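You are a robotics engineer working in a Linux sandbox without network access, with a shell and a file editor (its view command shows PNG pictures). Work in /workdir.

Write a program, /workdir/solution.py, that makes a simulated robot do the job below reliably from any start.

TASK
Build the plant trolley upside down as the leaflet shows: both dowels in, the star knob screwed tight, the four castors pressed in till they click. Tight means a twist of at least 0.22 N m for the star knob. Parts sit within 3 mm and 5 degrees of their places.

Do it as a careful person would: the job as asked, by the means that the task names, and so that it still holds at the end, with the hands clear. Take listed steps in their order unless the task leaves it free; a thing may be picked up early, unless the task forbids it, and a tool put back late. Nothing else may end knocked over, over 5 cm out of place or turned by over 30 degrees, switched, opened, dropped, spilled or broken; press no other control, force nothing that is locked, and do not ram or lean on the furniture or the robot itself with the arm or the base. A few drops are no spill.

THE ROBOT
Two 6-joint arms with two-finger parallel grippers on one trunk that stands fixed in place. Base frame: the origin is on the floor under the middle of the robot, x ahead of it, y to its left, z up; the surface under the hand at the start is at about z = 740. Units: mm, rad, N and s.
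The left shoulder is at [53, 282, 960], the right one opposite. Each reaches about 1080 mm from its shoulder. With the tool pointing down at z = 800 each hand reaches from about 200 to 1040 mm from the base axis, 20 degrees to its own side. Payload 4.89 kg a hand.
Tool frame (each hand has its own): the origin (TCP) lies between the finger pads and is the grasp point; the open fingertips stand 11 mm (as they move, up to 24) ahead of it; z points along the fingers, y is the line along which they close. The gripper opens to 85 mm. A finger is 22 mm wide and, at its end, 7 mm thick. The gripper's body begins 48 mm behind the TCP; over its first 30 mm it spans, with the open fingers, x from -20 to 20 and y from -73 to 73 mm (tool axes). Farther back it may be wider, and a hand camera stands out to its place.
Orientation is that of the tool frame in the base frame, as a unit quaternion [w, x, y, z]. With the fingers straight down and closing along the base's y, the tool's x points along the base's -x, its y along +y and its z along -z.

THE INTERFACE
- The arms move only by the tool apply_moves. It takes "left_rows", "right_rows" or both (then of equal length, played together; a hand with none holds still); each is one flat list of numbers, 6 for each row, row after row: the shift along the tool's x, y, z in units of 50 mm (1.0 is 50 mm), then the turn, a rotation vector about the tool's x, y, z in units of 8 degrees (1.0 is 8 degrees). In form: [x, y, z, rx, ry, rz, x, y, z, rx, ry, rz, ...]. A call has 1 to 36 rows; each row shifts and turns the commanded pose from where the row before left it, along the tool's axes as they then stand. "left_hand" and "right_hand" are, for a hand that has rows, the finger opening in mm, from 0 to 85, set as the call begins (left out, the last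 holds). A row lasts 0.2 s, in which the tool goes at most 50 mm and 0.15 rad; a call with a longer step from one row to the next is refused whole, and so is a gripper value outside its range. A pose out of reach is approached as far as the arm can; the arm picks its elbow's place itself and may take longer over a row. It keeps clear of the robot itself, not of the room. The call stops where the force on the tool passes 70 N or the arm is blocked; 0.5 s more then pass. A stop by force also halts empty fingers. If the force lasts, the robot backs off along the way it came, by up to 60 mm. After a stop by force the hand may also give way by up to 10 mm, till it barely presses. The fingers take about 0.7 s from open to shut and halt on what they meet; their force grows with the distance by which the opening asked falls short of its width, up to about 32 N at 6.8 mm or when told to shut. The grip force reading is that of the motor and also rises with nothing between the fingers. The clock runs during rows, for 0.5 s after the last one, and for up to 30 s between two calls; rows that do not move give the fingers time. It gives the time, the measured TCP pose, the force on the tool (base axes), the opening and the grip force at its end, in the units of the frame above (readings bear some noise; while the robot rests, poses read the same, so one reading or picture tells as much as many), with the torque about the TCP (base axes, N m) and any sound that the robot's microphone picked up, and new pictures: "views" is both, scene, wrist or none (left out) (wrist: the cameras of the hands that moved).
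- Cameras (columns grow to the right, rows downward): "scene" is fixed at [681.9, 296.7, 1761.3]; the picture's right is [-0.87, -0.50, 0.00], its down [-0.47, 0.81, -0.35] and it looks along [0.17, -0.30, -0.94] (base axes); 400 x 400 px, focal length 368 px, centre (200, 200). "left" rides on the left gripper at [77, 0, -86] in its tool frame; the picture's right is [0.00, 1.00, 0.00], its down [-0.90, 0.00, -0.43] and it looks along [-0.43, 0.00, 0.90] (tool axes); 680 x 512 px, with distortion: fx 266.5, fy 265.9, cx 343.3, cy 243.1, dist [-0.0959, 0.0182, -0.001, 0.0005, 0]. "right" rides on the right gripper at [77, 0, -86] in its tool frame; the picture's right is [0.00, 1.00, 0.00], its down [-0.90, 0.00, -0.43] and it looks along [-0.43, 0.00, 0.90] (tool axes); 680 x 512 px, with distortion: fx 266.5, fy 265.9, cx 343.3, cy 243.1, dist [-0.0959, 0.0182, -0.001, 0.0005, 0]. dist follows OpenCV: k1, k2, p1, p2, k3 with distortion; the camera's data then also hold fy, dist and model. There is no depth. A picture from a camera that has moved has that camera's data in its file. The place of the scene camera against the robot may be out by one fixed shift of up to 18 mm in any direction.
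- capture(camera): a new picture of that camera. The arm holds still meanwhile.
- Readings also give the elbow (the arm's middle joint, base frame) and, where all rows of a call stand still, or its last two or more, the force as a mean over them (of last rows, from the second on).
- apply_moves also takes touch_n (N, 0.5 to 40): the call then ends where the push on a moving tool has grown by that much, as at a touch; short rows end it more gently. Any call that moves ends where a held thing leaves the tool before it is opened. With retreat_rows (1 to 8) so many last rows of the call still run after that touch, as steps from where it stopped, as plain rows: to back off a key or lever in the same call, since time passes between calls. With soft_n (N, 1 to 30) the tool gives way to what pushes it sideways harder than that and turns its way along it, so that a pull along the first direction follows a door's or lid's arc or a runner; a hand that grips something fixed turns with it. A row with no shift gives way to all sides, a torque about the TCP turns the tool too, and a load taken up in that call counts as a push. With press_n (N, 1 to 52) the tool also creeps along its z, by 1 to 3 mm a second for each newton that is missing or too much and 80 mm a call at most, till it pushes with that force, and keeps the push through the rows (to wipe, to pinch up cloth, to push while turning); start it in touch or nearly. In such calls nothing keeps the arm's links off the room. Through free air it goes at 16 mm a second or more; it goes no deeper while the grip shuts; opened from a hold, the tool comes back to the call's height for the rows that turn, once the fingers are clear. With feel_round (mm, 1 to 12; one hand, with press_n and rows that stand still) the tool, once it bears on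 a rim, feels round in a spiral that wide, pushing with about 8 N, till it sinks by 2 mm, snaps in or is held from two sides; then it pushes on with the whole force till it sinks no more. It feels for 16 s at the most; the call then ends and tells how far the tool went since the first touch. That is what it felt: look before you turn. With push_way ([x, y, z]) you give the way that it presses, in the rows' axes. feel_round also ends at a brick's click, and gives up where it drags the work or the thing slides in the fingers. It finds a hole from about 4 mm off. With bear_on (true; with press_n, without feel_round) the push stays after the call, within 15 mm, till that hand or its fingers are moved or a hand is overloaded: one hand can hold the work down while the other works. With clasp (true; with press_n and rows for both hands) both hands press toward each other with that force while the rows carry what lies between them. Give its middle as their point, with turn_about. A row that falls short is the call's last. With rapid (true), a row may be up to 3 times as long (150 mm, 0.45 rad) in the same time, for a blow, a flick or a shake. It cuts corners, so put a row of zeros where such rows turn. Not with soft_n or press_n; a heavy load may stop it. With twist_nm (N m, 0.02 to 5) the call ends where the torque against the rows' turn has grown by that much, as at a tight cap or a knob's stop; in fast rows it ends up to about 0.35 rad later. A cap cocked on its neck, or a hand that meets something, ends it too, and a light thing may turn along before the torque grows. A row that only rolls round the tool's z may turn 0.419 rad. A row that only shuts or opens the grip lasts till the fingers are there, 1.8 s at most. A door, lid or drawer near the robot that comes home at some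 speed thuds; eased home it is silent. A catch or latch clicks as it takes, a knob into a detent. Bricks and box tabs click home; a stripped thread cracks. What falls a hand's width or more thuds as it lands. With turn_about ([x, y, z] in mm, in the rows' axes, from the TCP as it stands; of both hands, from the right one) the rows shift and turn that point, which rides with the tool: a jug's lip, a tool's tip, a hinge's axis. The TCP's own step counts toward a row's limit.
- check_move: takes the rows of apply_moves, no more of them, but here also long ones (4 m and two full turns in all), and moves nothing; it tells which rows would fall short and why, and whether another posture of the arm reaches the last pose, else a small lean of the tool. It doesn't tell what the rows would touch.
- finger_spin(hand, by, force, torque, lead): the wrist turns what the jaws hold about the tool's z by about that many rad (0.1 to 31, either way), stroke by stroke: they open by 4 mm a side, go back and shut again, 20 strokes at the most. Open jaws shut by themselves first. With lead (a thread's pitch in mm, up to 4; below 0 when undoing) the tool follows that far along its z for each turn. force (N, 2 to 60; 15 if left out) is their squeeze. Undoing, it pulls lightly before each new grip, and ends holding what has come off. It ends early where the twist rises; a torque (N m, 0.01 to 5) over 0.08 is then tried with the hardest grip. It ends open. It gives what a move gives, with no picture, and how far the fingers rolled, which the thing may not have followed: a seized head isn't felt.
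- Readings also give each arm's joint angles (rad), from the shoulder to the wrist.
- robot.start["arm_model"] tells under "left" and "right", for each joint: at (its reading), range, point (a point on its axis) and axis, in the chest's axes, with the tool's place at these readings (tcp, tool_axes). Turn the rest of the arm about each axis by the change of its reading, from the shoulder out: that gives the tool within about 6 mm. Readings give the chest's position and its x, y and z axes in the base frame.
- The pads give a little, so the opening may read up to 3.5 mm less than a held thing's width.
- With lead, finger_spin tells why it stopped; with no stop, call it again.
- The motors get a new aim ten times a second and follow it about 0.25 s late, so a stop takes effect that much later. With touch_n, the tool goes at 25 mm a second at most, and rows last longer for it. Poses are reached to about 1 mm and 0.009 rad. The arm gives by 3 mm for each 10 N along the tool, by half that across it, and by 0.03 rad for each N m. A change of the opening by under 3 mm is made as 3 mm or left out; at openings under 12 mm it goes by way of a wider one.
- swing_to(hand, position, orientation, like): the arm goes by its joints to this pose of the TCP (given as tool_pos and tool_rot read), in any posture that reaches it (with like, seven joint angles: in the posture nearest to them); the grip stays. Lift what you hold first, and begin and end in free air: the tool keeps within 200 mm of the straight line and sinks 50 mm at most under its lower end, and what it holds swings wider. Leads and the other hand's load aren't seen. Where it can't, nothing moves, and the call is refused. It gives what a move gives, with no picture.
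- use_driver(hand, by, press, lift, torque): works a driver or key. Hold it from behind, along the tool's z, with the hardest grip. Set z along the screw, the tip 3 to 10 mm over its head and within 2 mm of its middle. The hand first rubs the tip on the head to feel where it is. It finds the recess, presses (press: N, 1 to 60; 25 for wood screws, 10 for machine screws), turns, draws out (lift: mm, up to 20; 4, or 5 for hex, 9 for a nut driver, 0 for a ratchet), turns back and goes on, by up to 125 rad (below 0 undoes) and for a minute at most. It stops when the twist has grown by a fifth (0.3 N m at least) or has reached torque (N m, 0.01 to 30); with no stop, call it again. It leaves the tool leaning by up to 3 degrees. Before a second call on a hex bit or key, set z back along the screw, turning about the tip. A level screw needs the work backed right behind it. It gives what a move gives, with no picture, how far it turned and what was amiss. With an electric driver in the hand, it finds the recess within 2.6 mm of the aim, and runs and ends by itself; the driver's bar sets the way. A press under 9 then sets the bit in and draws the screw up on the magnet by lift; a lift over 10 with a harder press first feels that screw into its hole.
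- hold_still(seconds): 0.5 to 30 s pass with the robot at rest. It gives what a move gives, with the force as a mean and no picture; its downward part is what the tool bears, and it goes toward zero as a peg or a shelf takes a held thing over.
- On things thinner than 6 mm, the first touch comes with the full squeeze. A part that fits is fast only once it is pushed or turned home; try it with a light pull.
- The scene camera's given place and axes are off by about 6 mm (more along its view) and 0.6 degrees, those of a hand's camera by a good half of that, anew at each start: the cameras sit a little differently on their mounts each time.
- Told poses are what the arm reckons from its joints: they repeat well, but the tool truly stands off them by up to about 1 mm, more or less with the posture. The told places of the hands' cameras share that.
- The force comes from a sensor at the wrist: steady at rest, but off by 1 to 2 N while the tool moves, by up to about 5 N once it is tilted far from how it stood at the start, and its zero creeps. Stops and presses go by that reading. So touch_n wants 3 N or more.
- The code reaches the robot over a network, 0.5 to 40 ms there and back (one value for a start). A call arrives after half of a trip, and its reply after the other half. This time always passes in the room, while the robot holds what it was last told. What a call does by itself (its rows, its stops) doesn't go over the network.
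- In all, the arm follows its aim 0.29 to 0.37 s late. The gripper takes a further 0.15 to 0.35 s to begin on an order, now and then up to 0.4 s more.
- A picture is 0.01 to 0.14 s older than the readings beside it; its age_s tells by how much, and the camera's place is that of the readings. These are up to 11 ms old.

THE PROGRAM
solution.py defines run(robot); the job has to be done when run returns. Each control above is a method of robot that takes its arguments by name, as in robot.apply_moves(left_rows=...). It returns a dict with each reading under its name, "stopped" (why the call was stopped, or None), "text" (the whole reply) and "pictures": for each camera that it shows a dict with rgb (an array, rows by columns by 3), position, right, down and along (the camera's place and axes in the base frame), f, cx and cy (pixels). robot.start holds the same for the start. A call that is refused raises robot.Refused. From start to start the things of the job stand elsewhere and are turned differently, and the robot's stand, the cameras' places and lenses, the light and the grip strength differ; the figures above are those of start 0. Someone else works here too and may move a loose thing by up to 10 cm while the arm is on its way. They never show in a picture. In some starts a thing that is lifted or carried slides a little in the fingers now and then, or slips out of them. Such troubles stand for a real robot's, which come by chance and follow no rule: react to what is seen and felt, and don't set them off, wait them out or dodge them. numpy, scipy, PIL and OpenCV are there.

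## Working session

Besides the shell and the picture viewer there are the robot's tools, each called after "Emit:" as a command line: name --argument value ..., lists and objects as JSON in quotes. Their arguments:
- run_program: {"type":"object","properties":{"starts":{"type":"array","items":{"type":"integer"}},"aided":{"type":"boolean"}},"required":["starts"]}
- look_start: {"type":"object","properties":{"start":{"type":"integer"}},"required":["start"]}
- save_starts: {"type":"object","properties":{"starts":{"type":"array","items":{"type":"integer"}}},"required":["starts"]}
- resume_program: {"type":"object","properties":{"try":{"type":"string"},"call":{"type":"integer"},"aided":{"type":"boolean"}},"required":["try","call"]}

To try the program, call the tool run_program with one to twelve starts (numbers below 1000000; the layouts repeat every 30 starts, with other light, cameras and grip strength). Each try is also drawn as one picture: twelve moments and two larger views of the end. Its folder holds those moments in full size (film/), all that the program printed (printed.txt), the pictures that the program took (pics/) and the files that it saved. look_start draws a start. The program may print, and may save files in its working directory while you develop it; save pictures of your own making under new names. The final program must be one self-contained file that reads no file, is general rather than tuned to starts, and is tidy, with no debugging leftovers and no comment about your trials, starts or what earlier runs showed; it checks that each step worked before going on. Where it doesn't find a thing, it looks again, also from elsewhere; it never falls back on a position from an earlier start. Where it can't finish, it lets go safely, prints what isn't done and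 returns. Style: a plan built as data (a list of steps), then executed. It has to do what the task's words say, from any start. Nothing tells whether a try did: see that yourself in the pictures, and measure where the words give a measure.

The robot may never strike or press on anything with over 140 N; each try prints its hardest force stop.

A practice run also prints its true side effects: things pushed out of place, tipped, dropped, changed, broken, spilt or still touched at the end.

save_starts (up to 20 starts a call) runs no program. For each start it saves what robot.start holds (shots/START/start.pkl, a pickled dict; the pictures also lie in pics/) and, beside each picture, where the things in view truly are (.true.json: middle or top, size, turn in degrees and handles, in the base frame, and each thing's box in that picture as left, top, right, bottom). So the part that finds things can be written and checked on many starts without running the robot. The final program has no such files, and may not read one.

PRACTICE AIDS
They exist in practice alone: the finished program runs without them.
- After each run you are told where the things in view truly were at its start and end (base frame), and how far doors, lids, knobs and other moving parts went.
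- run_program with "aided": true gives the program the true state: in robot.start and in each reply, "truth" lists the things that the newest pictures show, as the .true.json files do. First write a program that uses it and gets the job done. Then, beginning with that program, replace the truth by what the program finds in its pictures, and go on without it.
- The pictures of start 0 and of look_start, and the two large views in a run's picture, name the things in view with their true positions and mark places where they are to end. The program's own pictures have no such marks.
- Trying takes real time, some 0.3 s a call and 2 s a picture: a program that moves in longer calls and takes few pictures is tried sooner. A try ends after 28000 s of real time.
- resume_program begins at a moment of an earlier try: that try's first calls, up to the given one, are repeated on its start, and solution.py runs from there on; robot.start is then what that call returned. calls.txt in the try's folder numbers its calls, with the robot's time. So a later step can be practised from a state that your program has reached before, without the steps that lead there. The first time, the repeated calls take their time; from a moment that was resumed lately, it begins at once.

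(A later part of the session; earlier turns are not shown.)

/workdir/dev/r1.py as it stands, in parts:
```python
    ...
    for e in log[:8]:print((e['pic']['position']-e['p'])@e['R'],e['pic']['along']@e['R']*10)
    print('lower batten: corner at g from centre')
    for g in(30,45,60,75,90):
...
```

```bash
cd /workdir; grep -h heard runs/*/printed.txt | cut -c1-40,150-260 | head; echo; grep -E "press|by" runs/006_start0/printed.txt | cut -c1-170 | head -20; echo; grep -E "press|by" runs/009_start0/printed.txt | cut -c1-170 | head -12;echo; grep -E "press|by" runs/010_start0/printed.txt | cut -c1-170 | head -20; python3 - <<'E'
import pickle,numpy as np
F=[]
for s in range(30):
    st=pickle.load(open(f'shots/{s}/start.pkl','rb'))
    for h in('left','right'):
        p=st['pictures'][h];F.append([p['f'],p['fy'],p['cx'],p['cy'],*p['dist'][:2],*p['rgb'].shape[:2]])
F=np.array(F);np.set_printoptions(precision=3,suppress=True);print(F.min(0),F.max(0))
print(st.keys(),p.keys())
E
```

```text
 622.0 r press22 p[951.8 -71.4 816.5] e[ard': 'snap'}
heard: snap
 644.8 r turn p[950.1 -69.6 818.8] e[0. p'}

  11.5 l by p[832.5 235.  844.8] e[-0.7 -0.2 -0.1] er[0. 0. 0.] F[-0.7 -0.4 -0.2] T[ 0.1  -0.11 -0.03] gap 9.9 gf 32.1 q[1.61 2.58]  
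  18.7 l press6 p[958.  -15.5 803. ] e[ -0.2   0.5 -10.9] er[0. 0. 0.] F[ 0.4 -0.8  0.8] T[ 0.2   0.07 -0.01] gap 9.9 gf 31.7 q[0.7  2.86]  
  20.4 l press20 p[958.6 -15.7 798.1] e[ 0.6 -0.2 -4.9] er[-0.3 -0.8 -0. ] F[-3.6  0.7 17.4] T[ 0.   -0.15 -0.01] gap 9.9 gf 31.8 q[0.7  2.86]  
  22.2 l by p[958.7 -15.7 798.2] e[ 0.1  0.  -5.9] er[-0.   0.3 -0. ] F[-1.5  0.2  9.3] T[ 0.09 -0.01 -0.03] gap 9.9 gf 31.7 q[0.7  2.86]  
  24.1 l by p[958.7 -15.7 798.3] e[ 0.   0.  -2.9] er[ 0.1  0.2 -0. ] F[-0.6 -0.2  5.1] T[ 0.1  -0.04 -0.02] gap 9.9 gf 31.9 q[0.7  2.86]  
  25.8 l press10 p[958.7 -15.7 798.2] e[ 0.   0.  -0.1] er[-0.1 -0.2  0. ] F[-1.7  0.1 10.6] T[ 0.1  -0.01 -0.02] gap 9.9 gf 32.0 q[0.7  2.86]  
  26.6 l by p[958.6 -15.8 798.3] e[-0.1 -0.1 -1.9] er[ 0.2 -0.1 -0. ] F[-0.9 -0.4  7.8] T[ 0.12 -0.02 -0.02] gap 9.9 gf 31.3 q[0.7  2.85]  
  29.8 l by p[958.8 -15.6 843.7] e[ 0.2  0.2 -4.6] er[0.1 0.5 0.5] F[ 0.6 -0.2  0.1] T[ 0.08  0.06 -0.09] gap 30.3 gf 0.0 q[0.69 2.86]  
  37.8 l by p[893.3 235.7 844.6] e[-0.2  0.  -0.4] er[0. 0. 0.] F[-0.4 -0.8  0.2] T[ 0.15 -0.04  0.01] gap 9.9 gf 31.7 q[1.39 2.59]  
  46.1 l press6 p[958.5 105.4 800.7] e[ -0.8   0.  -12. ] er[0. 0. 0.] F[-1.5 -0.9  0.9] T[ 0.18 -0.12  0.08] gap 9.9 gf 31.9 q[0.97 2.74]  
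  47.8 l press20 p[958.9 104.6 797.4] e[ 0.4 -0.8 -3.3] er[-0.5 -0.6 -0.2] F[-5.  -1.6 16.4] T[-0.05 -0.12 -0.03] gap 9.9 gf 31.7 q[0.97 2.74]  
  49.6 l by p[959.1 104.8 797.5] e[ 0.2  0.2 -5.9] er[ 0.3  0.5 -0.1] F[-2.4 -2.   8.6] T[-0.03 -0.03 -0.03] gap 9.9 gf 31.3 q[0.96 2.73]  
  51.5 l by p[959.2 104.7 797.6] e[ 0.1 -0.1 -2.9] er[0.3 0.2 0.2] F[-0.8 -0.4  3.7] T[ 0.09 -0.04  0.01] gap 9.9 gf 32.3 q[0.96 2.73]  
  53.2 l press10 p[959.1 104.7 797.5] e[-0.1  0.  -0.1] er[-0.2 -0.3 -0.1] F[-2.   0.2  9.9] T[ 0.04 -0.02 -0.02] gap 9.9 gf 31.8 q[0.96 2.73]  
  54.0 l by p[959.2 104.6 797.6] e[ 0.1 -0.1 -1.9] er[ 0.1  0.2 -0. ] F[-0.8 -0.5  6.5] T[ 0.07 -0.04 -0.03] gap 9.9 gf 32.2 q[0.96 2.73]  
  57.0 l by p[958.9 104.5 843.6] e[-0.2 -0.2 -4. ] er[0. 0. 0.] F[ 0.3 -0.4  0.6] T[ 0.13  0.05 -0.08] gap 30.3 gf 0.0 q[0.96 2.73]  
  58.7 l go p[891.3 273.4 874.9] e[ 11.3 -28.6  -5.1] er[ 1.1  2.5 -5.7] F[ 0.1 -0.9 -0.6] T[ 0.14 -0.11  0.04] gap 58.5 gf 0.0 q[1.54 3.06]  {'left hand out of reach, ap
  59.7 l go p[889.6 284.8 859.2] e[  4.  -17.2  29.5] er[ 1.3  1.5 -4.6] F[-0.2 -0.7 -0.2] T[ 0.15 -0.08  0.07] gap 58.5 gf 0.0 q[1.56 3.06]  {'left hand out of reach, ap
  61.0 l go p[887.7 296.4 824.8] e[ 2.1 -5.6 35.1] er[ 1.7  0.8 -3.7] F[-0.1 -0.3 -0.3] T[ 0.08 -0.09  0.  ] gap 58.5 gf 0.0 q[1.57 3.06]  {'left hand out of reach, appro
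  62.1 l go p[886.7 299.6 813.6] e[ 1.1 -2.4 23.9] er[ 1.8  0.8 -3.2] F[ 0.3 -0.6  0. ] T[ 0.13 -0.01  0.03] gap 58.5 gf 0.0 q[1.57 3.06]  {'left hand out of reach, appro

  88.8 l by p[964.1  89.3 820. ] e[-0.2 -0.4 -0.1] er[0. 0. 0.] F[-0.9 -0.8  0.1] T[ 0.3  -0.08  0.05] gap 39.9 gf 31.7 q[0.35 1.6 ]  
  90.5 l by p[964.2  89.4 814.3] e[0.1 0.1 0.3] er[0. 0. 0.] F[ 0.5 -0.7  0.2] T[ 0.34  0.05 -0.09] gap 39.9 gf 31.6 q[0.35 1.6 ]  
  92.2 l by p[963.9  89.4 807.9] e[-0.3  0.  -0.4] er[0. 0. 0.] F[-0.2 -0.5  0.1] T[ 0.3  -0.02 -0.02] gap 39.9 gf 31.2 q[0.35 1.6 ]  
  93.9 l by p[964.2  89.4 802.3] e[0.3 0.  0.4] er[0. 0. 0.] F[-0.9 -0.5  0.4] T[ 0.35 -0.05  0.07] gap 39.9 gf 31.4 q[0.35 1.6 ]  
  95.5 l by p[964.4  89.3 796.5] e[ 0.2 -0.1  0.2] er[0. 0. 0.] F[-0.9 -0.2  1.2] T[ 0.38 -0.08  0.07] gap 39.9 gf 31.6 q[0.34 1.6 ]  
  97.2 l by p[964.4  89.4 795. ] e[0.  0.1 4.5] er[-0.1 -0.   0.1] F[-2.  -2.1  9.9] T[0.33 0.08 0.  ] gap 39.9 gf 31.7 q[0.34 1.6 ]  
  99.0 l press15 p[964.5  89.4 794.9] e[ 0.1  0.  -0.1] er[-0.2 -0.  -0.1] F[-5.6  0.6 15.5] T[0.18 0.12 0.03] gap 39.9 gf 31.2 q[0.34 1.6 ]  
  99.9 l by p[964.9  89.4 794.9] e[ 0.4  0.  -6. ] er[ 0.2 -0.1 -0.3] F[ 0.4 -1.4  4.9] T[-0.05  0.03  0.08] gap 39.9 gf 31.1 q[0.33 1.59]  
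 103.5 l by p[964.4  88.8 862.2] e[-0.5 -0.6 -2.7] er[0. 0. 0.] F[-0.8 -0.4  1.6] T[ 0.31 -0.06  0.01] gap 56.4 gf 0.1 q[0.31 1.59]  
 112.0 l by p[890.9 387.6 853.6] e[-0.1 -0.3 -0.4] er[-0.   0.1  0. ] F[-0.4 -0.8 -1.6] T[ 0.15 -0.11 -0.01] gap 39.9 gf 32.0 q[1.5  3.02]  

 133.0 l by p[922.6  41.4 818.6] e[0.4 0.  0.1] er[0. 0. 0.] F[ 0.1 -0.2 -0.4] T[0.07 0.05 0.  ] gap 39.9 gf 32.0 q[ 0.97 -2.88]  
 134.6 l by p[922.4  41.3 816.4] e[-0.2 -0.1  2.8] er[ 0.1 -0.5  0.1] F[-0.4  0.8  4.8] T[ 0.02  0.01 -0.02] gap 39.9 gf 31.4 q[ 0.98 -2.88]  
 136.3 l by p[922.6  41.3 815.2] e[0.2 0.  3.8] er[-0.1 -0.6 -0. ] F[-1.5  1.   9.1] T[ 0.06 -0.16  0.03] gap 39.9 gf 32.1 q[ 0.98 -2.87]  
 138.0 l press15 p[922.2  40.8 813. ] e[-0.4 -0.5 -2.2] er[ 0.  -0.1  0. ] F[-4.  1. 12.] T[ 0.08 -0.26  0.05] gap 39.9 gf 31.8 q[ 0.98 -2.87]  
 138.9 l by p[922.5  40.5 810.9] e[ 0.3 -0.3 -8.1] er[-0.2  1.2 -0.2] F[-1.7 -2.4  0.4] T[ 0.13 -0.01 -0.04] gap 39.9 gf 31.3 q[ 0.97 -2.87]  
 142.2 l by p[922.5  41.1 880.3] e[ 0.1  0.  -0.3] er[0. 0. 0.] F[ 0.2 -0.5  0. ] T[ 0.09  0.01 -0.01] gap 56.4 gf 0.2 q[ 0.96 -2.88]  
 163.8 l by p[ 846.5 -123.3  860.4] e[ 0.7  0.4 -0.4] er[-0.1  0.1 -0.1] F[-0.3  0.1  1.2] T[ 0.18  0.03 -0.06] gap 35.7 gf 32.0 q[1.02 2.6 ]  
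 169.7 l by p[957.4  43.1 825. ] e[ 0.1 -0.2 -0.2] er[0. 0. 0.] F[ 0.  -0.1  0.1] T[ 0.12 -0.01 -0.05] gap 35.7 gf 32.0 q[0.98 3.  ]  
 171.2 l by p[957.4  43.1 823.1] e[0.  0.  0.1] er[0. 0. 0.] F[ 0.1  0.  -0.4] T[ 0.07 -0.02 -0.07] gap 35.7 gf 31.7 q[0.98 3.  ]  
 172.7 l by p[957.1  43.3 821.2] e[-0.3  0.2  0.1] er[-0.1  0.  -0. ] F[0.3 0.3 0.4] T[ 0.09  0.09 -0.06] gap 35.7 gf 31.9 q[0.98 3.  ]  
 174.1 l by p[957.   43.3 821.2] e[-0.1  0.   2. ] er[0. 0. 0.] F[ 0.8 -0.5  3.8] T[ 0.14  0.11 -0.02] gap 35.7 gf 31.9 q[0.98 3.  ]  
 175.6 l by p[957.   43.4 821.2] e[0.  0.1 2. ] er[-0.  -0.1  0. ] F[0.7 0.  7. ] T[ 0.1   0.17 -0.1 ] gap 35.7 gf 32.4 q[0.98 3.  ]  
[266.5   265.9   343.3   243.1    -0.096   0.018 512.    680.   ] [266.5   265.9   343.3   243.1    -0.096   0.018 512.    680.   ]
dict_keys(['stopped', 'text', 'clock', 'left_tool_pos', 'left_tool_rot', 'left_contact_force', 'left_ft_torque', 'left_finger_gap', 'left_grip_force', 'left_joint angles', 'left_elbow', 'right_tool_pos', 'right_tool_rot', 'right_contact_force', 'right_ft_torque', 'right_finger_gap', 'right_grip_force', 'right_joint angles', 'right_elbow', 'chest position', 'chest axes', 'pictures', 'arm_model']) dict_keys(['position', 'right', 'down', 'along', 'f', 'cx', 'cy', 'fy', 'dist', 'model', 'age_s', 'rgb'])
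```

```bash
cd /workdir/dev; cat > motion.py <<'E'
import cv2
import numpy as np
from scipy.ndimage import map_coordinates
from scipy.optimize import least_squares
from scipy.spatial.transform import Rotation

UP = np.array([0.0, 0.0, 1.0])


class Trouble(Exception):
    """A step did not work out; the message says what was seen or felt."""


# ---------------------------------------------------------------- geometry

def rotation(vector):
    return cv2.Rodrigues(np.asarray(vector, float))[0]


def rotation_vector(matrix):
    return Rotation.from_matrix(matrix).as_rotvec()


def spin(degrees):
    return rotation(UP * np.radians(degrees))


def heading(degrees):
    return spin(degrees)[:, 0]


def wrap(degrees, period=360.0):
    return (degrees + period / 2) % period - period / 2


def attitude(azimuth, lean):
    """Tool pointing down, leaning toward the azimuth, jaws level, camera on top."""
    return spin(azimuth) @ rotation([0, -np.radians(lean), 0]) @ np.diag([1.0, -1.0, -1.0])


# -------------------------------------------------------------------- arms

class Arm:
    """One arm: its kinematics, its last readings and the pose that it was last told."""

    def __init__(self, robot, side):
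        self.robot, self.side = robot, side
        model = robot.start["arm_model"][side]
        self.movable = [i for i, (low, high) in enumerate(model["range"]) if high > low]
        self.model = {key: np.array(model[key], float)[self.movable] for key in ("at", "range", "point", "axis")}
        self.model_tool = np.array(model["tcp"]), np.array(model["tool_axes"]).T
        self.chest = np.array(robot.start["chest position"]), np.array(robot.start["chest axes"]).T
        self.shoulder = self.chest[0] + self.chest[1] @ self.model["point"][0]
        self.heard = ""
        self.read(robot.start)
        self.aim = self.p, self.R
        self.home = self.p

    def read(self, reply):
        def value(name):
            return np.array(reply[f"{self.side}_{name}"], float)
        self.p = value("tool_pos")
        self.R = Rotation.from_quat(np.roll(value("tool_rot"), -1)).as_matrix()
        self.q = value("joint angles")[self.movable]
        self.force, self.torque = value("contact_force"), value("ft_torque")
        self.gap = float(value("finger_gap"))
        self.stopped = reply["stopped"]
        self.heard += reply.get("heard") or ""

    def forward(self, q):
        """Tool position, tool axes and Jacobian at these joint angles."""
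        t, R = self.chest
        axes, points = [], []
        for axis, point, angle in zip(self.model["axis"], self.model["point"], q - self.model["at"]):
            axes.append(R @ axis)
            points.append(R @ point + t)
            step = rotation(axis * angle / np.linalg.norm(axis))
            t, R = t + R @ (point - step @ point), R @ step
        p = R @ self.model_tool[0] + t
        return p, R @ self.model_tool[1], np.vstack([np.cross(axes, p - points).T, 300 * np.transpose(axes)])

    def solve(self, p, R, seed):
        q = np.array(seed)
        for _ in range(40):
            at, axes, jacobian = self.forward(q)
            error = np.r_[p - at, 300 * rotation_vector(R @ axes.T)]
            if np.linalg.norm(error) < 0.1:
                return q
            step = np.linalg.solve(jacobian.T @ jacobian + 10 * np.eye(6), jacobian.T @ error)
            q += step * min(1, 0.4 / np.abs(step).max())
            q[2] = max(q[2], 0.05)
        return None

    def posture(self, p, R):
        """Joint angles for a pose, elbow up and within the joints' ranges, or None."""
        q = self.solve(p, R, np.r_[self.model["at"][:5], np.pi])
        if q is None:
            return None
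        q[5] = wrap(q[5], 2 * np.pi)
        low, high = self.model["range"].T
        return q if np.all((q > low + 0.02) & (q < high - 0.02)) else None

    def ease(self, p, R):
        """How comfortably a pose is reached: 0 not at all, 1 far from every limit."""
        q = self.posture(p, R)
        return 0.0 if q is None else min(1.0, q[2], 0.3 + 5 * (self.model["range"][5, 1] - abs(q[5])))

    def within_reach(self, p, R):
        """The point itself or, if that is too far, the nearest one toward the shoulder."""
        inward = (self.shoulder - p) * [1, 1, 0]
        for back in range(0, 250, 10):
            point = p + back * inward / np.linalg.norm(inward)
            if self.ease(point, R) > 0.25:
                return point
        raise Trouble(f"the {self.side} arm cannot reach {np.round(p)}")

    def rows_to(self, p, R, step):
        """Rows for a straight move from the aim to this pose, which becomes the aim."""
        p0, R0 = self.aim
        swing = rotation_vector(R0.T @ R)
        count = max(1, int(np.ceil(max(np.linalg.norm(p - p0) / step, np.linalg.norm(swing) / 0.14))))
        self.aim = p, R
        return [np.r_[(R0 @ rotation(swing * i / count)).T @ (p - p0) / 50, np.degrees(swing) / 8] / count
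                for i in range(count)]

    def play(self, rows, jaws=None, **options):
        if jaws is not None:
            options[f"{self.side}_hand"] = float(jaws)
        for first in range(0, len(rows), 36):
            options[f"{self.side}_rows"] = np.ravel(rows[first:first + 36]).tolist()
            self.read(self.robot.apply_moves(**options))
            if self.stopped:
                self.aim = self.p, self.R
                return

    def line(self, p, R=None, step=40, wait=0, rest=2, jaws=None, **options):
        """Straight move, with still rows before (wait) and after (rest)."""
        rows = self.rows_to(np.array(p, float), self.aim[1] if R is None else R, step)
        self.play([np.zeros(6)] * wait + rows + [np.zeros(6)] * rest, jaws, **options)

    def set_jaws(self, gap):
        self.play([np.zeros(6)] * 3, gap)

    def trim(self):
        """In free air: take out what the measured pose stands off the aim."""
        p, R = self.aim
        if np.linalg.norm(self.p - p) > 0.8 or np.linalg.norm(rotation_vector(self.R.T @ R)) > 0.01:
            self.aim = self.p, self.R
            self.line(p, R)

    def travel(self, p, R, high, jaws=None):
        """Through free air by the joints; a long roll of the wrist is done up at the height high."""
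        goal = self.posture(p, R)
        if goal is None:
            raise Trouble(f"the {self.side} arm cannot reach {np.round(p)}")
        start = self.solve(*self.aim, self.q)
        postures = [self.q if start is None else start, goal]
        if abs(goal[5] - postures[0][5]) > 2:
            postures[1:1] = [self.drawn_in(q, high) for q in postures]
        rows = []
        for a, b in zip(postures, postures[1:]):
            count = int(np.abs(b - a) @ [20, 18, 10, 6, 6, 7.5]) + 1
            for i in range(1, count + 1):
                rows += self.rows_to(*self.forward(a + (b - a) * i / count)[:2], 45)
        self.play(rows + self.rows_to(p, R, 45) + [np.zeros(6)], jaws)
        if self.stopped:
            raise Trouble(f"the {self.side} arm met something on its way: {self.stopped}")

    def drawn_in(self, q, high):
        """The posture with the same attitude, raised and drawn toward the shoulder."""
        p, R, _ = self.forward(q)
        out = (p - self.shoulder) * [1, 1, 0]
        p = p - out * max(0, 1 - 790 / np.linalg.norm(out))
        raised = self.solve(np.r_[p[:2], max(p[2], high)], R, q)
        return q if raised is None else raised
E
cat > aided.py <<'E'

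import pickle
np.set_printoptions(precision=1,suppress=True,linewidth=200)
class Run:
    def __init__(s,robot):
        s.r=robot;s.L=Arm(robot,'left');s.R=Arm(robot,'right');s.log=[];s.T={}
    def say(s,a,tag):
        print(f"{a.side[0]} {tag} p{a.p} e{a.p-a.aim[0]} er{np.degrees(rotation_vector(a.R@a.aim[1].T))} F{a.force} Tz {a.torque[2]} gap {a.gap} q {a.q[2]:.2f} {a.q[5]:.2f}",a.stopped or '',a.heard);a.heard=''
    def shot(s,a,name):
        o=s.r.capture(camera=a.side);t=o.get('truth');pic=o['pictures'][a.side]
        s.log.append(dict(name=name,hand=a.side,pic=pic,p=a.p,R=a.R,gap=a.gap,truth=t))
        return t['things'] if isinstance(t,dict) else t
    def find(s,t,name,near,lim=130):
        c=[x for x in t if x['name']==name]
        c.sort(key=lambda x:np.linalg.norm(np.array(x['centre'])-near))
        if not c or np.linalg.norm(np.array(c[0]['centre'])-near)>lim: print('  not in truth',name);return None
        d=np.array(c[0]['centre'])-near
        print('  ',name,c[0]['centre'],c[0]['yaw'],c[0]['tilt'],'off',d,'<<<<<<<<' if np.linalg.norm(d)>2.5 or c[0]['tilt']>2 else '')
        return c[0]
    def transfer(s,a,name,c0,yaw0,az0,lean,off,opening,c1,az1,depth,push,back,side=0):
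        """off: TCP from the true centre in the az frame"""
        c0=np.array(c0,float);R=attitude(az0,lean);off=np.array([off[0],0,off[1]])
        g=c0+spin(az0)@off
        a.travel(a.within_reach(g+55*UP,R),R,1020,jaws=85)
        for k in range(3):
            x=s.find(s.shot(a,'pre '+name),name,c0)
            if x is None or np.linalg.norm(x['centre']-c0)<2.5:break
            c0=np.array(x['centre']);g=c0+spin(az0)@off;a.travel(a.within_reach(g+55*UP,R),R,1020)
        a.line(g+25*UP,jaws=opening,wait=2);a.line(g,step=12);a.trim();a.set_jaws(0);s.say(a,'shut')
        s.shot(a,'shut '+name);rel=a.R.T@(c0-a.p)
        a.line(g+25*UP,step=12,rest=0);a.line(a.within_reach(g+85*UP,R));s.say(a,'lifted')
        s.find(s.shot(a,'held '+name),name,a.p+a.R@rel)
        c1=np.array(c1() if callable(c1) else c1,float);R=attitude(az1,lean);seat=c1-R@rel
        a.travel(a.within_reach(seat+(depth+25)*UP+spin(az1)@[-back,side,0],R),R,1020)
        x=s.find(s.shot(a,'look '+name),name,a.p+a.R@rel)
        if a.gap<5: raise Trouble('lost '+name)
        if x is not None and np.linalg.norm(x['centre']-a.p-a.R@rel)>2: rel=a.R.T@(x['centre']-a.p);seat=c1-R@rel
        a.line(seat+(depth+25)*UP,rest=0);a.line(seat+(depth+4)*UP,step=15);a.trim();s.say(a,'hover')
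        s.find(s.shot(a,'hover '+name),name,a.p+a.R@rel)
        a.line(seat+(depth-5)*UP,step=4);s.say(a,'enter')
        if depth>5 and a.p[2]-a.aim[0][2]>2.5:
            print('BLOCKED')
            a.line(a.aim[0]+3*UP)
            a.play([np.zeros(6)]*5,press_n=8,feel_round=4,push_way=(a.R.T@-UP).tolist());s.say(a,'feel');a.aim=a.p-5*UP,a.R
            seat[:2]=a.p[:2]
        if push:
            a.line(seat-3*UP,step=4);s.say(a,'seat')
            a.line(seat-push/1.6*UP,step=4);s.say(a,'push')
            a.line(np.r_[a.aim[0][:2],a.p[2]-1],step=8);s.say(a,'unload')
            a.set_jaws(opening);a.line(a.within_reach(a.aim[0]+60*UP,R),jaws=opening)
            a.set_jaws(85)
            s.find(s.shot(a,'after '+name),name,c1)
        return seat,rel
def run(robot):
    s=Run(robot);L,R=s.L,s.R
    try:
        for p,az,lean in(([850,100,950],-35,30),([900,130,880],-80,35),([830,330,900],-30,25),([850,290,880],-75,30)):
            L.travel(np.array(p,float),attitude(az,lean),1020,jaws=85);s.shot(L,'survey')
        for c,h in(((840,230,768),-20),((900,230,768),100)):
            s.transfer(L,'locating dowel',c,0,-35,35,(-8,27),30,(965,h,773),-35,10,12,30)
        def corner(lean,f,z): return np.array([f,0,z])[[0,2]]-(attitude(0,lean)@[-11,0,21.5])[[0,2]]
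        s.transfer(L,'lower batten',(935,302,774),0,-9,50,corner(50,-40,-5.5),62,(965,40,779),-90,27,10,0,45)
        s.transfer(L,'upper batten',(935,388,774),0,-2,35,corner(35,-43,-5.5),58,(965,40,779),0,27,10,0,45)
        seat,rel=s.transfer(L,'star knob',(850,-130,766.5),0,-60,45,corner(45,-1,-8.5),56,(965,40,807),-25,1.5,0,40)
        c=np.array([965,40,807.])
        for k in range(3):
            B=attitude(-85,45);A=attitude(-25,45)
            for az in np.linspace(-25,-85,9)[1:]:
                rows=(rows if az!=-32.5 else [])+L.rows_to(c-attitude(az,45)@rel-(4 if k==0 else 0)*UP,attitude(az,45),40)
            L.play([np.zeros(6)]*5+rows+[np.zeros(6)]*2,0,twist_nm=.45);s.say(L,'stroke')
            if k==0:
                L.line(L.aim[0]+8*UP,step=4);s.say(L,'pull');L.line(L.aim[0]-4*UP,step=4)
            rows=[]
            for az in np.linspace(-85,-25,9)[1:]:rows+=L.rows_to(c-attitude(az,45)@rel,attitude(az,45),40)
            L.play([np.zeros(6)]*5+rows,54)
        L.line(L.aim[0]+70*UP);L.set_jaws(85);s.find(s.shot(L,'after knob'),'star knob',c)
        L.travel(np.array([800,-100,950.]),attitude(-50,35),1020);s.shot(L,'survey castors')
        def hole(a,name,d):
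            def f():
                x=s.T[name];u=heading(x['yaw']);return np.array(x['centre'])+u*np.sign(u@d)*100+27*UP
            return f
        def upd(t):
            for x in t:
                if 'batten' in x['name']:s.T[x['name']]=x
        for e in s.log: upd(e['truth']['things'] if isinstance(e['truth'],dict) else e['truth'])
        h=hole(L,'upper batten',[1,0,0])
        s.transfer(L,'stem castor',(845,-224.5,790),0,-90,57,(-13.5,16),48,lambda:h()+9.5*heading(-26),-26,15,27,65)
        L.travel(np.array([700,350,1000.]),attitude(-35,35),1020)
        for p,az,lean in(([800,-280,930],35,30),([830,-60,930],35,35),([900,-90,880],80,40)):
            R.travel(np.array(p,float),attitude(az,lean),1020,jaws=85);upd(s.shot(R,'survey right'))
        for c0,name,d,az in(((845,-309.5,790),'lower batten',[0,1,0],37),((925,-309.5,790),'lower batten',[0,-1,0],45),((925,-224.5,790),'upper batten',[-1,0,0],45)):
            h=hole(R,name,d)
            s.transfer(R,'stem castor',c0,0,90,55,(-4.7,10.7),48,lambda:h()-9.5*heading(az),az,15,27,65)
        R.travel(np.array([850,-50,950.]),attitude(40,35),1020);s.shot(R,'final')
    except Trouble as e: print('TROUBLE',e)
    finally:
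        pickle.dump(s.log,open('log.pkl','wb'))
E
cat motion.py aided.py > ../solution.py
```

```text
(no output)
```

Emit:
run_program --starts '[1]' --aided true

```text
start 1: the program ran to its end; ended at 470 s after 248 calls; force stops 0; side effects: none; picture: runs/017_start1/film.png
truly, at the start (base frame, mm): lower batten middle [935.0, 302.0, 774.0], turned 0.0 degrees; upper batten middle [935.0, 388.0, 774.0], turned 0.0 degrees; locating dowel middle [840.0, 230.0, 768.0], turned -90.0 degrees; locating dowel middle [900.0, 230.0, 768.0], turned -90.0 degrees; star knob middle [850.0, -130.0, 766.0], turned 0.0 degrees; stem castor middle [845.0, -224.0, 790.0], turned -90.0 degrees; stem castor middle [845.0, -309.0, 790.0], turned -90.0 degrees; stem castor middle [925.0, -224.0, 790.0], turned -90.0 degrees; stem castor middle [925.0, -309.0, 790.0], turned -90.0 degrees
truly, at the end (base frame, mm): lower batten middle [966.0, 41.0, 779.0], turned -90.0 degrees; upper batten middle [966.0, 40.0, 779.0], turned 0.0 degrees; locating dowel middle [966.0, -19.0, 773.0], turned -89.0 degrees; locating dowel middle [967.0, 101.0, 773.0], turned -90.0 degrees; star knob middle [966.0, 40.0, 806.0], turned -144.0 degrees; stem castor middle [1073.0, 36.0, 806.0], turned -26.0 degrees; stem castor middle [959.0, 135.0, 806.0], turned -143.0 degrees; stem castor middle [860.0, 34.0, 806.0], turned -131.0 degrees; stem castor middle [960.0, -65.0, 806.0], turned -136.0 degrees; trolley deck middle [966.0, 40.0, 776.0], turned -90.0 degrees; trolley kit board middle [965.0, 40.0, 756.0], turned -90.0 degrees; trolley leaflet middle [1279.0, -21.0, 873.0], turned -100.0 degrees
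truly, parts that move: island right top drawer slides from 0 (shut) to 351 (open) mm: 0 at the start, 0 to 0 on the way, 0 at the end; first panel cam turns from 0 (shut) to 170 (open) degrees: -0 at the start, -0 to -0 on the way, -0 at the end
-1.3 20. ] Tz -0.05 gap 26.1 q 0.52 2.98  snap
r unload p[955.6 131.  816.3] e[ 0.4 -0.3  1.3] er[ 0.1 -0.2  0.1] F[1.4 1.3 1.3] Tz -0.03 gap 26.1 q 0.52 2.98  
   stem castor [960.0, 135.0, 806.0] -143.0 0 off [0.6 0.7 0. ] 
   stem castor [925.0, -308.0, 790.0] -90.0 0 off [0.  1.5 0. ] 
r shut p[ 924.9 -314.1  800.9] e[-0.1  0.1  0.2] er[-0.4 -0.2 -0.2] F[ 2.   1.2 -0.7] Tz 0.26 gap 26.1 q 0.72 1.14  
r lifted p[ 925.3 -314.2  885.6] e[ 0.3  0.  -0.1] er[-0.4 -0.1 -0.1] F[ 2.   0.9 -1.6] Tz 0.23 gap 26.1 q 0.67 1.14  
   stem castor [925.0, -309.0, 875.0] -90.0 0 off [-0.4  0.6  0.3] 
   stem castor [915.0, -112.0, 845.0] -135.0 0 off [0.8 0.7 0.1] 
r hover p[957.4 -70.2 836.1] e[ 0.5 -0.2  0.2] er[-0.2 -0.1  0.2] F[ 1.3  1.3 -2.3] Tz -0.01 gap 26.1 q 1.04 2.70  
   stem castor [961.0, -65.0, 826.0] -135.0 0 off [0.2 2.  0.8] 
r enter p[957.3 -70.  827.1] e[ 0.4 -0.   0.2] er[-0.2 -0.1  0.2] F[ 1.5  1.2 -2.4] Tz 0.03 gap 26.1 q 1.03 2.70  
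r seat p[957.4 -70.  817.7] e[ 0.5 -0.   3.8] er[-0.  -0.1 -0.3] F[0.9 1.  4.8] Tz 0.02 gap 26.1 q 1.03 2.71  
r push p[956.8 -70.2 816.3] e[-0.1 -0.2 16.3] er[ 0.6 -0.9 -0.1] F[-2.2  1.1 24.1] Tz -0.01 gap 26.1 q 1.03 2.71  snap
r unload p[957.1 -70.  816.6] e[ 0.2 -0.   1.3] er[-0.1 -0.  -0.2] F[1.9 2.1 1. ] Tz -0.01 gap 26.1 q 1.03 2.70  
   stem castor [961.0, -65.0, 806.0] -136.0 0 off [0.7 1.7 0. ] 
   stem castor [925.0, -224.0, 790.0] -84.0 0 off [0.  0.5 0. ] 
r shut p[ 924.4 -229.5  801.1] e[-0.6 -0.3  0.4] er[ 0.1  0.3 -0.2] F[ 2.1  0.7 -0.2] Tz 0.26 gap 26.4 q 0.78 1.29  
r lifted p[ 924.7 -229.4  886.1] e[-0.3 -0.2  0.4] er[ 0.1  0.3 -0.2] F[ 2.2  1.1 -1.6] Tz 0.26 gap 26.1 q 0.74 1.29  
   stem castor [926.0, -224.0, 875.0] -85.0 1 off [0.7 0.4 0. ] 
   stem castor [813.0, -11.0, 847.0] -131.0 2 off [-0.1  1.3 -0.1] 
r hover p[855.8  29.8 836. ] e[ 0.5 -0.4 -0.1] er[-0.1  0.1 -0.1] F[ 1.3  1.2 -2.4] Tz 0.01 gap 26.1 q 1.29 2.82  
   stem castor [860.0, 34.0, 825.0] -131.0 2 off [0.2 1.1 0.1] 
r enter p[855.4  29.9 826.1] e[ 0.1 -0.3 -1. ] er[-0.1  0.1 -0.1] F[ 1.3  0.9 -2.3] Tz 0.01 gap 26.1 q 1.29 2.82  
r seat p[855.7  29.9 818.4] e[ 0.4 -0.3  4.3] er[ 0.2 -0.2 -0.2] F[1.1 1.  6.3] Tz 0.03 gap 26.1 q 1.28 2.82  
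r push p[855.6  29.5 816.8] e[ 0.3 -0.7 16.6] er[ 1.  -1.1  0.1] F[-0.6  0.3 27. ] Tz 0.05 gap 26.1 q 1.28 2.82  snap
r unload p[856.   29.5 817.4] e[ 0.7 -0.7  1.6] er[ 0.2 -0.1  0. ] F[1.6 1.7 2. ] Tz 0.02 gap 26.1 q 1.28 2.82  
   stem castor [860.0, 34.0, 806.0] -131.0 0 off [0.7 0.7 0. ]
```

```bash
cd /workdir; head -90 runs/017_start1/printed.txt | cut -c1-170
```

```text
   locating dowel [840.0, 230.0, 768.0] -90.0 0 off [0. 0. 0.] 
l shut p[833.1 234.7 794.8] e[-0.3  0.1 -0.2] er[ 0.1 -0.2 -0.2] F[-0.1 -0.6 -0.1] Tz 0.06 gap 9.9 q 1.61 2.58  
l lifted p[833.3 234.7 880.2] e[-0.1  0.1  0.2] er[-0.1  0.2 -0.1] F[ 0.1 -0.8 -0.5] Tz 0.05 gap 9.9 q 1.59 2.58  
   locating dowel [840.0, 230.0, 853.0] -90.0 0 off [-0.   0.1 -0.4] 
   locating dowel [940.0, -3.0, 808.0] -90.0 1 off [-0.3  0.3 -0.3] 
l hover p[958.2 -15.7 813.8] e[ 0.  -0.4 -0. ] er[ 0.  -0.2 -0.1] F[-0.7  0.1 -0.6] Tz 0.04 gap 9.9 q 0.70 2.86  
   locating dowel [965.0, -21.0, 787.0] -89.0 1 off [-0.1 -0.6 -0. ] 
l enter p[958.1 -15.6 804.9] e[-0.1 -0.3  0.1] er[ 0.  -0.2 -0.1] F[-0.2 -0.2 -0.9] Tz 0.04 gap 9.9 q 0.70 2.86  
l seat p[958.1 -15.6 800. ] e[-0.1 -0.3  3.2] er[-0.  -0.3 -0. ] F[-0.9  0.1  5.2] Tz 0.04 gap 9.9 q 0.70 2.86  
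l push p[958.1 -15.5 799.9] e[-0.1 -0.2  7.6] er[-0.2 -0.5 -0.2] F[-1.5  0.7 10.7] Tz 0.02 gap 9.9 q 0.70 2.86  
l unload p[958.3 -15.6 800. ] e[ 0.1 -0.3  1.1] er[ 0.  -0.3 -0.1] F[ 0.  -0.1  2.8] Tz 0.05 gap 9.9 q 0.70 2.86  
   locating dowel [965.0, -20.0, 773.0] -89.0 0 off [0. 0. 0.] 
   locating dowel [900.0, 230.0, 768.0] -90.0 0 off [0. 0. 0.] 
l shut p[893.8 234.6 795.5] e[0.4 0.  0.5] er[-0.2  0.2  0. ] F[-0.4 -0.9  0.1] Tz 0.11 gap 9.9 q 1.39 2.58  
l lifted p[893.8 234.6 880.5] e[0.4 0.  0.5] er[-0.2  0.2  0. ] F[-0.3 -0.7 -1.3] Tz 0.05 gap 9.9 q 1.38 2.58  
   locating dowel [900.0, 230.0, 853.0] -90.0 1 off [0. 0. 0.] 
   locating dowel [941.0, 117.0, 808.0] -90.0 1 off [ 0.2 -0.2 -0.1] 
l hover p[959.1 104.5 814.1] e[ 0.4 -0.  -0.4] er[-0.1  0.1 -0.1] F[-0.7 -1.   1. ] Tz 0.11 gap 9.9 q 0.96 2.74  
   locating dowel [965.0, 100.0, 787.0] -90.0 1 off [-0.3  0.1  0.4] 
l enter p[959.  104.5 806. ] e[ 0.3 -0.   0.5] er[-0.1  0.1 -0.1] F[-0.6 -1.1  0.4] Tz 0.13 gap 9.9 q 0.96 2.74  
l seat p[959.1 104.6 800.3] e[0.4 0.1 2.8] er[-0.2 -0.1  0. ] F[-0.4 -0.2  3.9] Tz 0.06 gap 9.9 q 0.96 2.74  
l push p[959.1 104.6 800.2] e[0.4 0.1 7.2] er[-0.3 -0.4  0. ] F[-2.4  0.1 11.4] Tz 0.05 gap 9.9 q 0.97 2.74  
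l unload p[959.2 104.5 800.3] e[ 0.5 -0.   1.1] er[-0.2 -0.1  0. ] F[-0.1 -0.5  2.9] Tz 0.07 gap 9.9 q 0.96 2.74  
   locating dowel [965.0, 100.0, 773.0] -89.0 0 off [0. 0. 0.] 
   lower batten [935.0, 302.0, 774.0] 0.0 0 off [0. 0. 0.] 
l shut p[885.8 310.1 791.5] e[-0.4  0.4  0.8] er[-0.1  0.2 -0.3] F[ 1.1 -0.3  3. ] Tz -0.01 gap 40.0 q 1.58 2.98  
l lifted p[885.7 310.  875.9] e[-0.5  0.3  0.2] er[ 0.  -0.2 -0.3] F[-0.5  0.5 -2.7] Tz -0.06 gap 40.0 q 1.61 2.98  
   lower batten [936.0, 301.0, 859.0] -10.0 0 off [ 1.  -0.9  0.3] 
   lower batten [962.0, 55.0, 832.0] -90.0 1 off [ 0.2 -1.5  0.9] 
l hover p[965.8  89.5 827.6] e[ 0.8 -0.4  0.2] er[-0.1 -0.2 -0.2] F[-1.  -1.5 -0.7] Tz 0.13 gap 40.0 q 0.30 1.58  
   lower batten [965.0, 38.0, 811.0] -90.0 1 off [-0.7 -1.6  0.7] 
l enter p[965.8  89.6 822. ] e[ 0.8 -0.3  3.6] er[-0.7 -0.2 -0.3] F[-1.8 -3.8  7.5] Tz 0.2 gap 40.0 q 0.30 1.58  
BLOCKED
l feel p[966.2  90.5 796.8] e[0. 0. 0.] er[0. 0. 0.] F[-0.7 -2.7  3.3] Tz 0.08 gap 40.0 q 0.28 1.59 stopped in row 5 (left hand): it sank and bears again, or is held from
l seat p[966.2  90.5 798. ] e[0.  0.  4.6] er[0.2 0.  0.1] F[-0.7 -2.5  0.3] Tz 0.1 gap 40.0 q 0.28 1.59  
l push p[966.6  90.7 796.6] e[0.4 0.2 6.5] er[-0.1 -0.1  0. ] F[-1.4 -3.   5.1] Tz 0.12 gap 40.0 q 0.28 1.59  
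l unload p[966.2  90.5 800.6] e[0. 0. 5.] er[ 0.1 -0.   0.1] F[-0.8 -1.4 -1.3] Tz 0.11 gap 40.0 q 0.28 1.59  
   lower batten [966.0, 40.0, 779.0] -90.0 0 off [1. 0. 0.] 
   upper batten [935.0, 388.0, 774.0] 0.0 0 off [0. 0. 0.] 
l shut p[888.3 389.5 792.9] e[-0.4 -0.1  0.5] er[-0.   0.1 -0.2] F[-0.3  0.1 -0.4] Tz -0.02 gap 40.0 q 1.51 2.98  
l lifted p[888.2 389.3 877.7] e[-0.5 -0.3  0.3] er[-0.1  0.2 -0.1] F[-0.1  0.1 -1.8] Tz -0.02 gap 40.0 q 1.50 2.98  
   upper batten [935.0, 388.0, 859.0] -2.0 1 off [0.1 0.1 0.3] 
   upper batten [965.0, 85.0, 831.0] 0.0 1 off [ 0.5 -0.6 -0.2] 
l hover p[918.2  40.  828.6] e[-0.   0.3 -0.2] er[ 0.  -0.2  0. ] F[-0.1  0.2 -1.6] Tz -0.01 gap 40.0 q 0.99 -2.88  
   upper batten [966.0, 40.0, 810.0] 0.0 1 off [ 1.  -0.3  0.1] 
l enter p[918.7  39.2 819.6] e[ 0.5 -0.5 -0.2] er[ 0. -0.  0.] F[-0.1 -0.8 -1.9] Tz 0.08 gap 40.0 q 0.99 -2.88  
l seat p[919.   39.2 797.9] e[ 0.8 -0.5  3.1] er[-0.1 -0.2 -0. ] F[-0.9  0.1  3.7] Tz 0.05 gap 40.0 q 0.99 -2.88  
l push p[919.   39.2 797.8] e[ 0.8 -0.5  6.2] er[-0.3 -0.3  0. ] F[-1.9  0.9  9.9] Tz 0.02 gap 40.0 q 0.99 -2.87  
l unload p[919.   39.1 797.9] e[ 0.8 -0.6  1.1] er[ 0.  -0.3  0. ] F[-0.3 -0.2  0.5] Tz 0.03 gap 40.0 q 0.99 -2.88  
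   upper batten [966.0, 39.0, 779.0] 0.0 0 off [ 1. -1.  0.] 
   star knob [850.0, -130.0, 766.0] 0.0 0 off [ 0.   0.  -0.5] 
l shut p[ 845.4 -123.3  781. ] e[-0.4 -0.6  0. ] er[-0.1 -0.3  0. ] F[-0.7 -1.   1. ] Tz 0.12 gap 35.7 q 1.01 2.60  
l lifted p[ 845.4 -123.2  866.2] e[-0.4 -0.5  0.2] er[-0.1 -0.3  0. ] F[-0.2 -1.1 -0.3] Tz 0.09 gap 35.7 q 1.02 2.60  
   star knob [849.0, -130.0, 852.0] -1.0 0 off [-1.  -0.1  0.3] 
   star knob [928.0, 56.0, 833.0] 34.0 0 off [-0.8 -0.6 -0.3] 
l hover p[957.9  42.9 827. ] e[ 0.4  0.  -0. ] er[-0.1  0.1 -0.1] F[ 0.3  0.4 -0.3] Tz -0.04 gap 35.7 q 0.98 2.99  
   star knob [965.0, 39.0, 812.0] 34.0 0 off [-0.4 -1.  -0.5] 
l enter p[957.7  43.  821.7] e[0.2 0.1 3.7] er[-0.2 -0.   0.1] F[-0.7  0.5  5.5] Tz 0.02 gap 35.7 q 0.98 2.99  
l stroke p[964.6  47.6 821.4] e[ 0.9 -0.4  3.9] er[-0.2 -0.1 -0. ] F[-2.4 -2.9  7.9] Tz 0.18 gap 35.7 q 0.37 1.80  
l pull p[964.5  47.1 823.3] e[ 0.8 -0.9 -2.2] er[-0.  0. -0.] F[-1.3 -2.5 -7.5] Tz 0.17 gap 35.7 q 0.36 1.80  
l stroke p[964.6  48.  822.3] e[0.9 0.  0.8] er[-0.4 -0.1  0. ] F[-0.2 -4.3  3.1] Tz 0.16 gap 35.7 q 0.36 1.80  
l stroke p[965.4  48.2 822.4] e[1.7 0.2 0.9] er[-0.4  0.1  0.1] F[-2.1 -4.5  3.3] Tz 0.17 gap 35.7 q 0.35 1.80  
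   star knob [966.0, 40.0, 806.0] -145.0 0 off [ 1.  0. -1.] 
   stem castor [845.0, -223.0, 790.0] -90.0 0 off [0.  1.5 0. ] 
l shut p[ 845.7 -211.   806.2] e[0.7 0.  0.2] er[ 0.2  0.2 -0.1] F[-1.4 -2.3  0.1] Tz 0.22 gap 22.9 q 0.41 2.15  
l lifted p[ 845.7 -211.5  891.3] e[ 0.7 -0.5  0.3] er[ 0.2  0.2 -0.1] F[-1.1 -2.4 -0.5] Tz 0.13 gap 22.9 q 0.44 2.15  
   stem castor [845.0, -224.0, 875.0] -90.0 0 off [ 0.   1.  -0.1] 
   stem castor [1016.0, 65.0, 845.0] -26.0 0 off [-1.3  1.3 -0.2] 
l hover p[1063.1   42.1  841.5] e[-0.5 -0.2  0.3] er[0.1 0.3 0.1] F[-0.3 -0.8 -1.2] Tz 0.11 gap 22.9 q 0.32 2.99  
   stem castor [1074.0, 37.0, 825.0] -26.0 0 off [-0.9  1.4 -0.3] 
l enter p[1063.    42.2  832.9] e[-0.6 -0.1  0.7] er[0.1 0.3 0.1] F[ 0.6 -0.5 -1. ] Tz 0.03 gap 22.9 q 0.30 2.99  
l seat p[1063.1   42.1  823.6] e[-0.5 -0.2  4.4] er[-0.1 -0.1  0.2] F[-1.5 -0.3  5.5] Tz 0.1 gap 22.9 q 0.29 3.00  
l push p[1063.5   42.1  821.9] e[-0.1 -0.2 16.6] er[-0.3 -1.   0. ] F[-7.1  1.7 20.5] Tz 0.05 gap 22.9 q 0.27 3.00  snap
l unload p[1064.    41.9  822.3] e[ 0.4 -0.4  1.4] er[-0.2 -0.3  0.1] F[-0.2 -0.8  1.9] Tz 0.12 gap 22.9 q 0.27 3.00  
   stem castor [1074.0, 37.0, 806.0] -26.0 0 off [-1.5  1.2  0. ] 
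   stem castor [845.0, -309.0, 790.0] -90.0 0 off [0.  0.5 0. ] 
r shut p[ 844.8 -314.7  800.7] e[-0.2 -0.5  0. ] er[ 0.  -0.1 -0. ] F[ 2.3  1.  -0.7] Tz 0.29 gap 26.1 q 1.15 1.09  
r lifted p[ 844.9 -314.2  886. ] e[-0.1  0.   0.3] er[ 0.1 -0.   0. ] F[ 1.8  1.1 -1.4] Tz 0.22 gap 26.1 q 1.11 1.09  
   stem castor [845.0, -308.0, 875.0] -90.0 0 off [-0.1  1.  -0.3] 
   stem castor [907.0, 96.0, 846.0] -143.0 0 off [-0.3  0.9  1. ] 
r hover p[955.4 131.1 835.8] e[ 0.2 -0.2  0.1] er[-0.  -0.  -0.1] F[ 0.6  1.4 -2. ] Tz -0.07 gap 26.1 q 0.54 2.98  
   stem castor [960.0, 135.0, 826.0] -143.0 0 off [0.3 0.9 0.9] 
r enter p[955.3 131.4 827. ] e[0.1 0.1 0.3] er[-0.1  0.1  0. ] F[ 0.9  1.2 -2.6] Tz -0.06 gap 26.1 q 0.53 2.98  
r seat p[955.2 131.3 817.4] e[ 0.  -0.   3.7] er[ 0.1 -0.2  0.1] F[1.1 0.8 2.9] Tz 0.01 gap 26.1 q 0.52 2.98  
r push p[955.3 130.8 816. ] e[ 0.1 -0.5 16.2] er[ 0.7 -1.1  0.1] F[-2.7 -1.3 20. ] Tz -0.05 gap 26.1 q 0.52 2.98  snap
r unload p[955.6 131.  816.3] e[ 0.4 -0.3  1.3] er[ 0.1 -0.2  0.1] F[1.4 1.3 1.3] Tz -0.03 gap 26.1 q 0.52 2.98  
   stem castor [960.0, 135.0, 806.0] -143.0 0 off [0.6 0.7 0. ] 
   stem castor [925.0, -308.0, 790.0] -90.0 0 off [0.  1.5 0. ] 
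r shut p[ 924.9 -314.1  800.9] e[-0.1  0.1  0.2] er[-0.4 -0.2 -0.2] F[ 2.   1.2 -0.7] Tz 0.26 gap 26.1 q 0.72 1.14  
r lifted p[ 925.3 -314.2  885.6] e[ 0.3  0.  -0.1] er[-0.4 -0.1 -0.1] F[ 2.   0.9 -1.6] Tz 0.23 gap 26.1 q 0.67 1.14  
```

View /workdir/runs/017_start1/film.png

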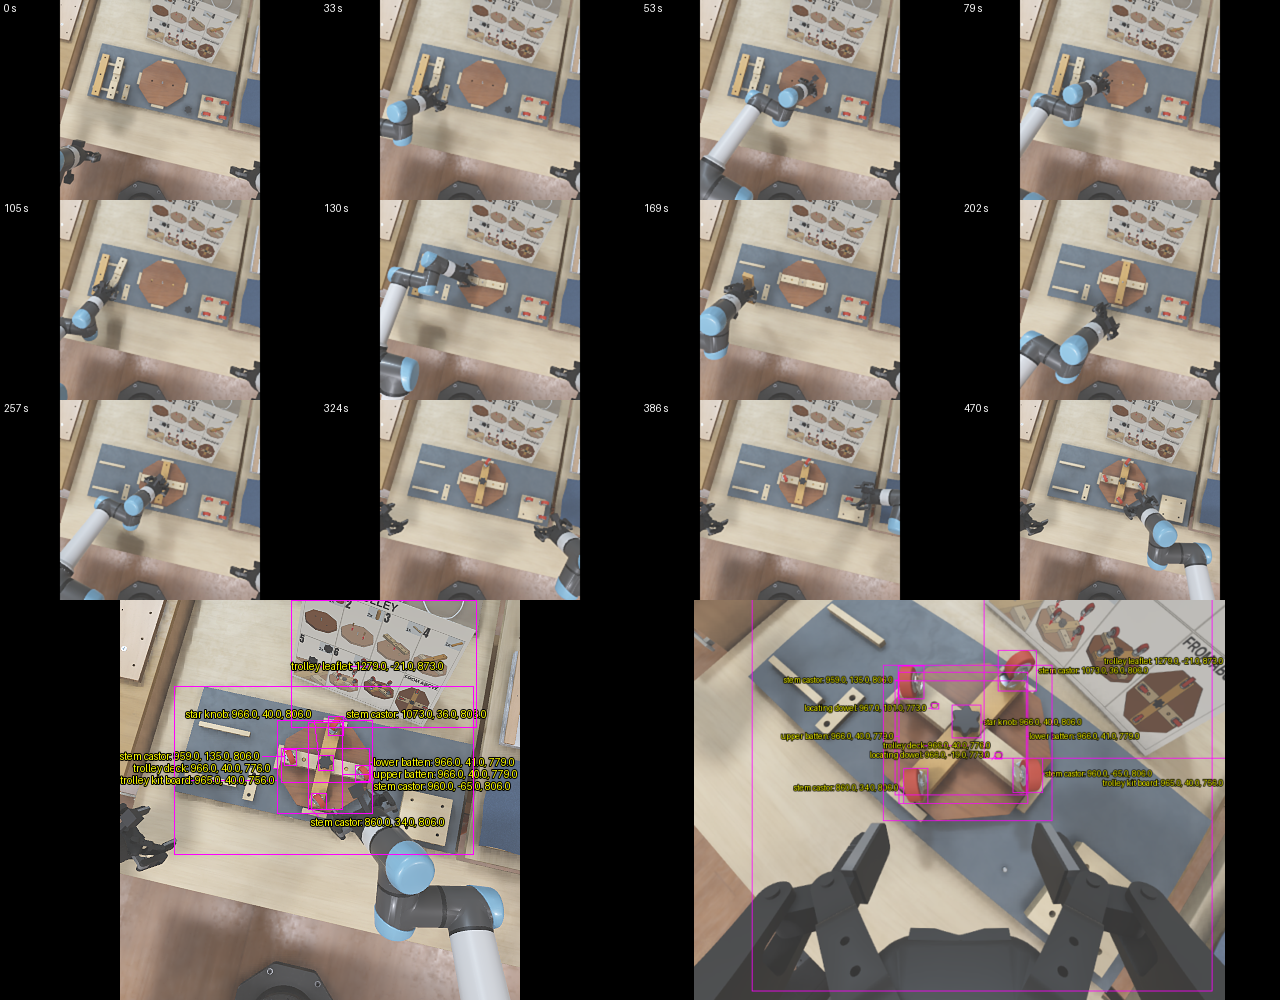

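```bash
cd /workdir; python3 - <<'E'
import pickle
l=pickle.load(open('runs/017_start1/log.pkl','rb'))
for i,e in enumerate(l):
    t=e['truth'];t=t['things'] if isinstance(t,dict) else t
    print(i,e['name'],[(x['yaw']) for x in t if 'castor' in x['name'] and x['centre'][0]>900 and -240<x['centre'][1]<-210],end=' | ')
E
du -sh runs/017_start1; df -h /workdir | tail -1
```

```text
0 survey [-90.0] | 1 survey [-90.0] | 2 survey [-90.0] | 3 survey [-90.0] | 4 pre locating dowel [-90.0] | 5 shut locating dowel [-90.0] | 6 held locating dowel [-90.0] | 7 look locating dowel [-90.0] | 8 hover locating dowel [-90.0] | 9 after locating dowel [-90.0] | 10 pre locating dowel [-90.0] | 11 shut locating dowel [-90.0] | 12 held locating dowel [-90.0] | 13 look locating dowel [-90.0] | 14 hover locating dowel [-90.0] | 15 after locating dowel [-90.0] | 16 pre lower batten [-90.0] | 17 shut lower batten [-90.0] | 18 held lower batten [-90.0] | 19 look lower batten [-90.0] | 20 hover lower batten [-90.0] | 21 after lower batten [-90.0] | 22 pre upper batten [-90.0] | 23 shut upper batten [-90.0] | 24 held upper batten [-90.0] | 25 look upper batten [-90.0] | 26 hover upper batten [-90.0] | 27 after upper batten [-90.0] | 28 pre star knob [-90.0] | 29 shut star knob [-90.0] | 30 held star knob [-90.0] | 31 look star knob [-90.0] | 32 hover star knob [-90.0] | 33 after knob [-90.0] | 34 survey castors [-90.0] | 35 pre stem castor [-90.0] | 36 shut stem castor [-90.0] | 37 held stem castor [-90.0] | 38 look stem castor [-90.0] | 39 hover stem castor [-90.0] | 40 after stem castor [-90.0] | 41 survey right [-90.0] | 42 survey right [-90.0] | 43 survey right [-90.0] | 44 pre stem castor [-90.0] | 45 shut stem castor [-90.0] | 46 held stem castor [-90.0] | 47 look stem castor [-90.0] | 48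 hover stem castor [-90.0] | 49 after stem castor [-90.0] | 50 pre stem castor [-90.0] | 51 shut stem castor [-90.0] | 52 held stem castor [-90.0] | 53 look stem castor [-84.0] | 54 hover stem castor [-84.0] | 55 after stem castor [-84.0] | 56 pre stem castor [-84.0] | 57 shut stem castor [-85.0] | 58 held stem castor [-85.0] | 59 look stem castor [] | 60 hover stem castor [] | 61 after stem castor [] | 62 final [] | 99M	runs/017_start1
/dev/vda        252G  1.8G   80G   3% /
```

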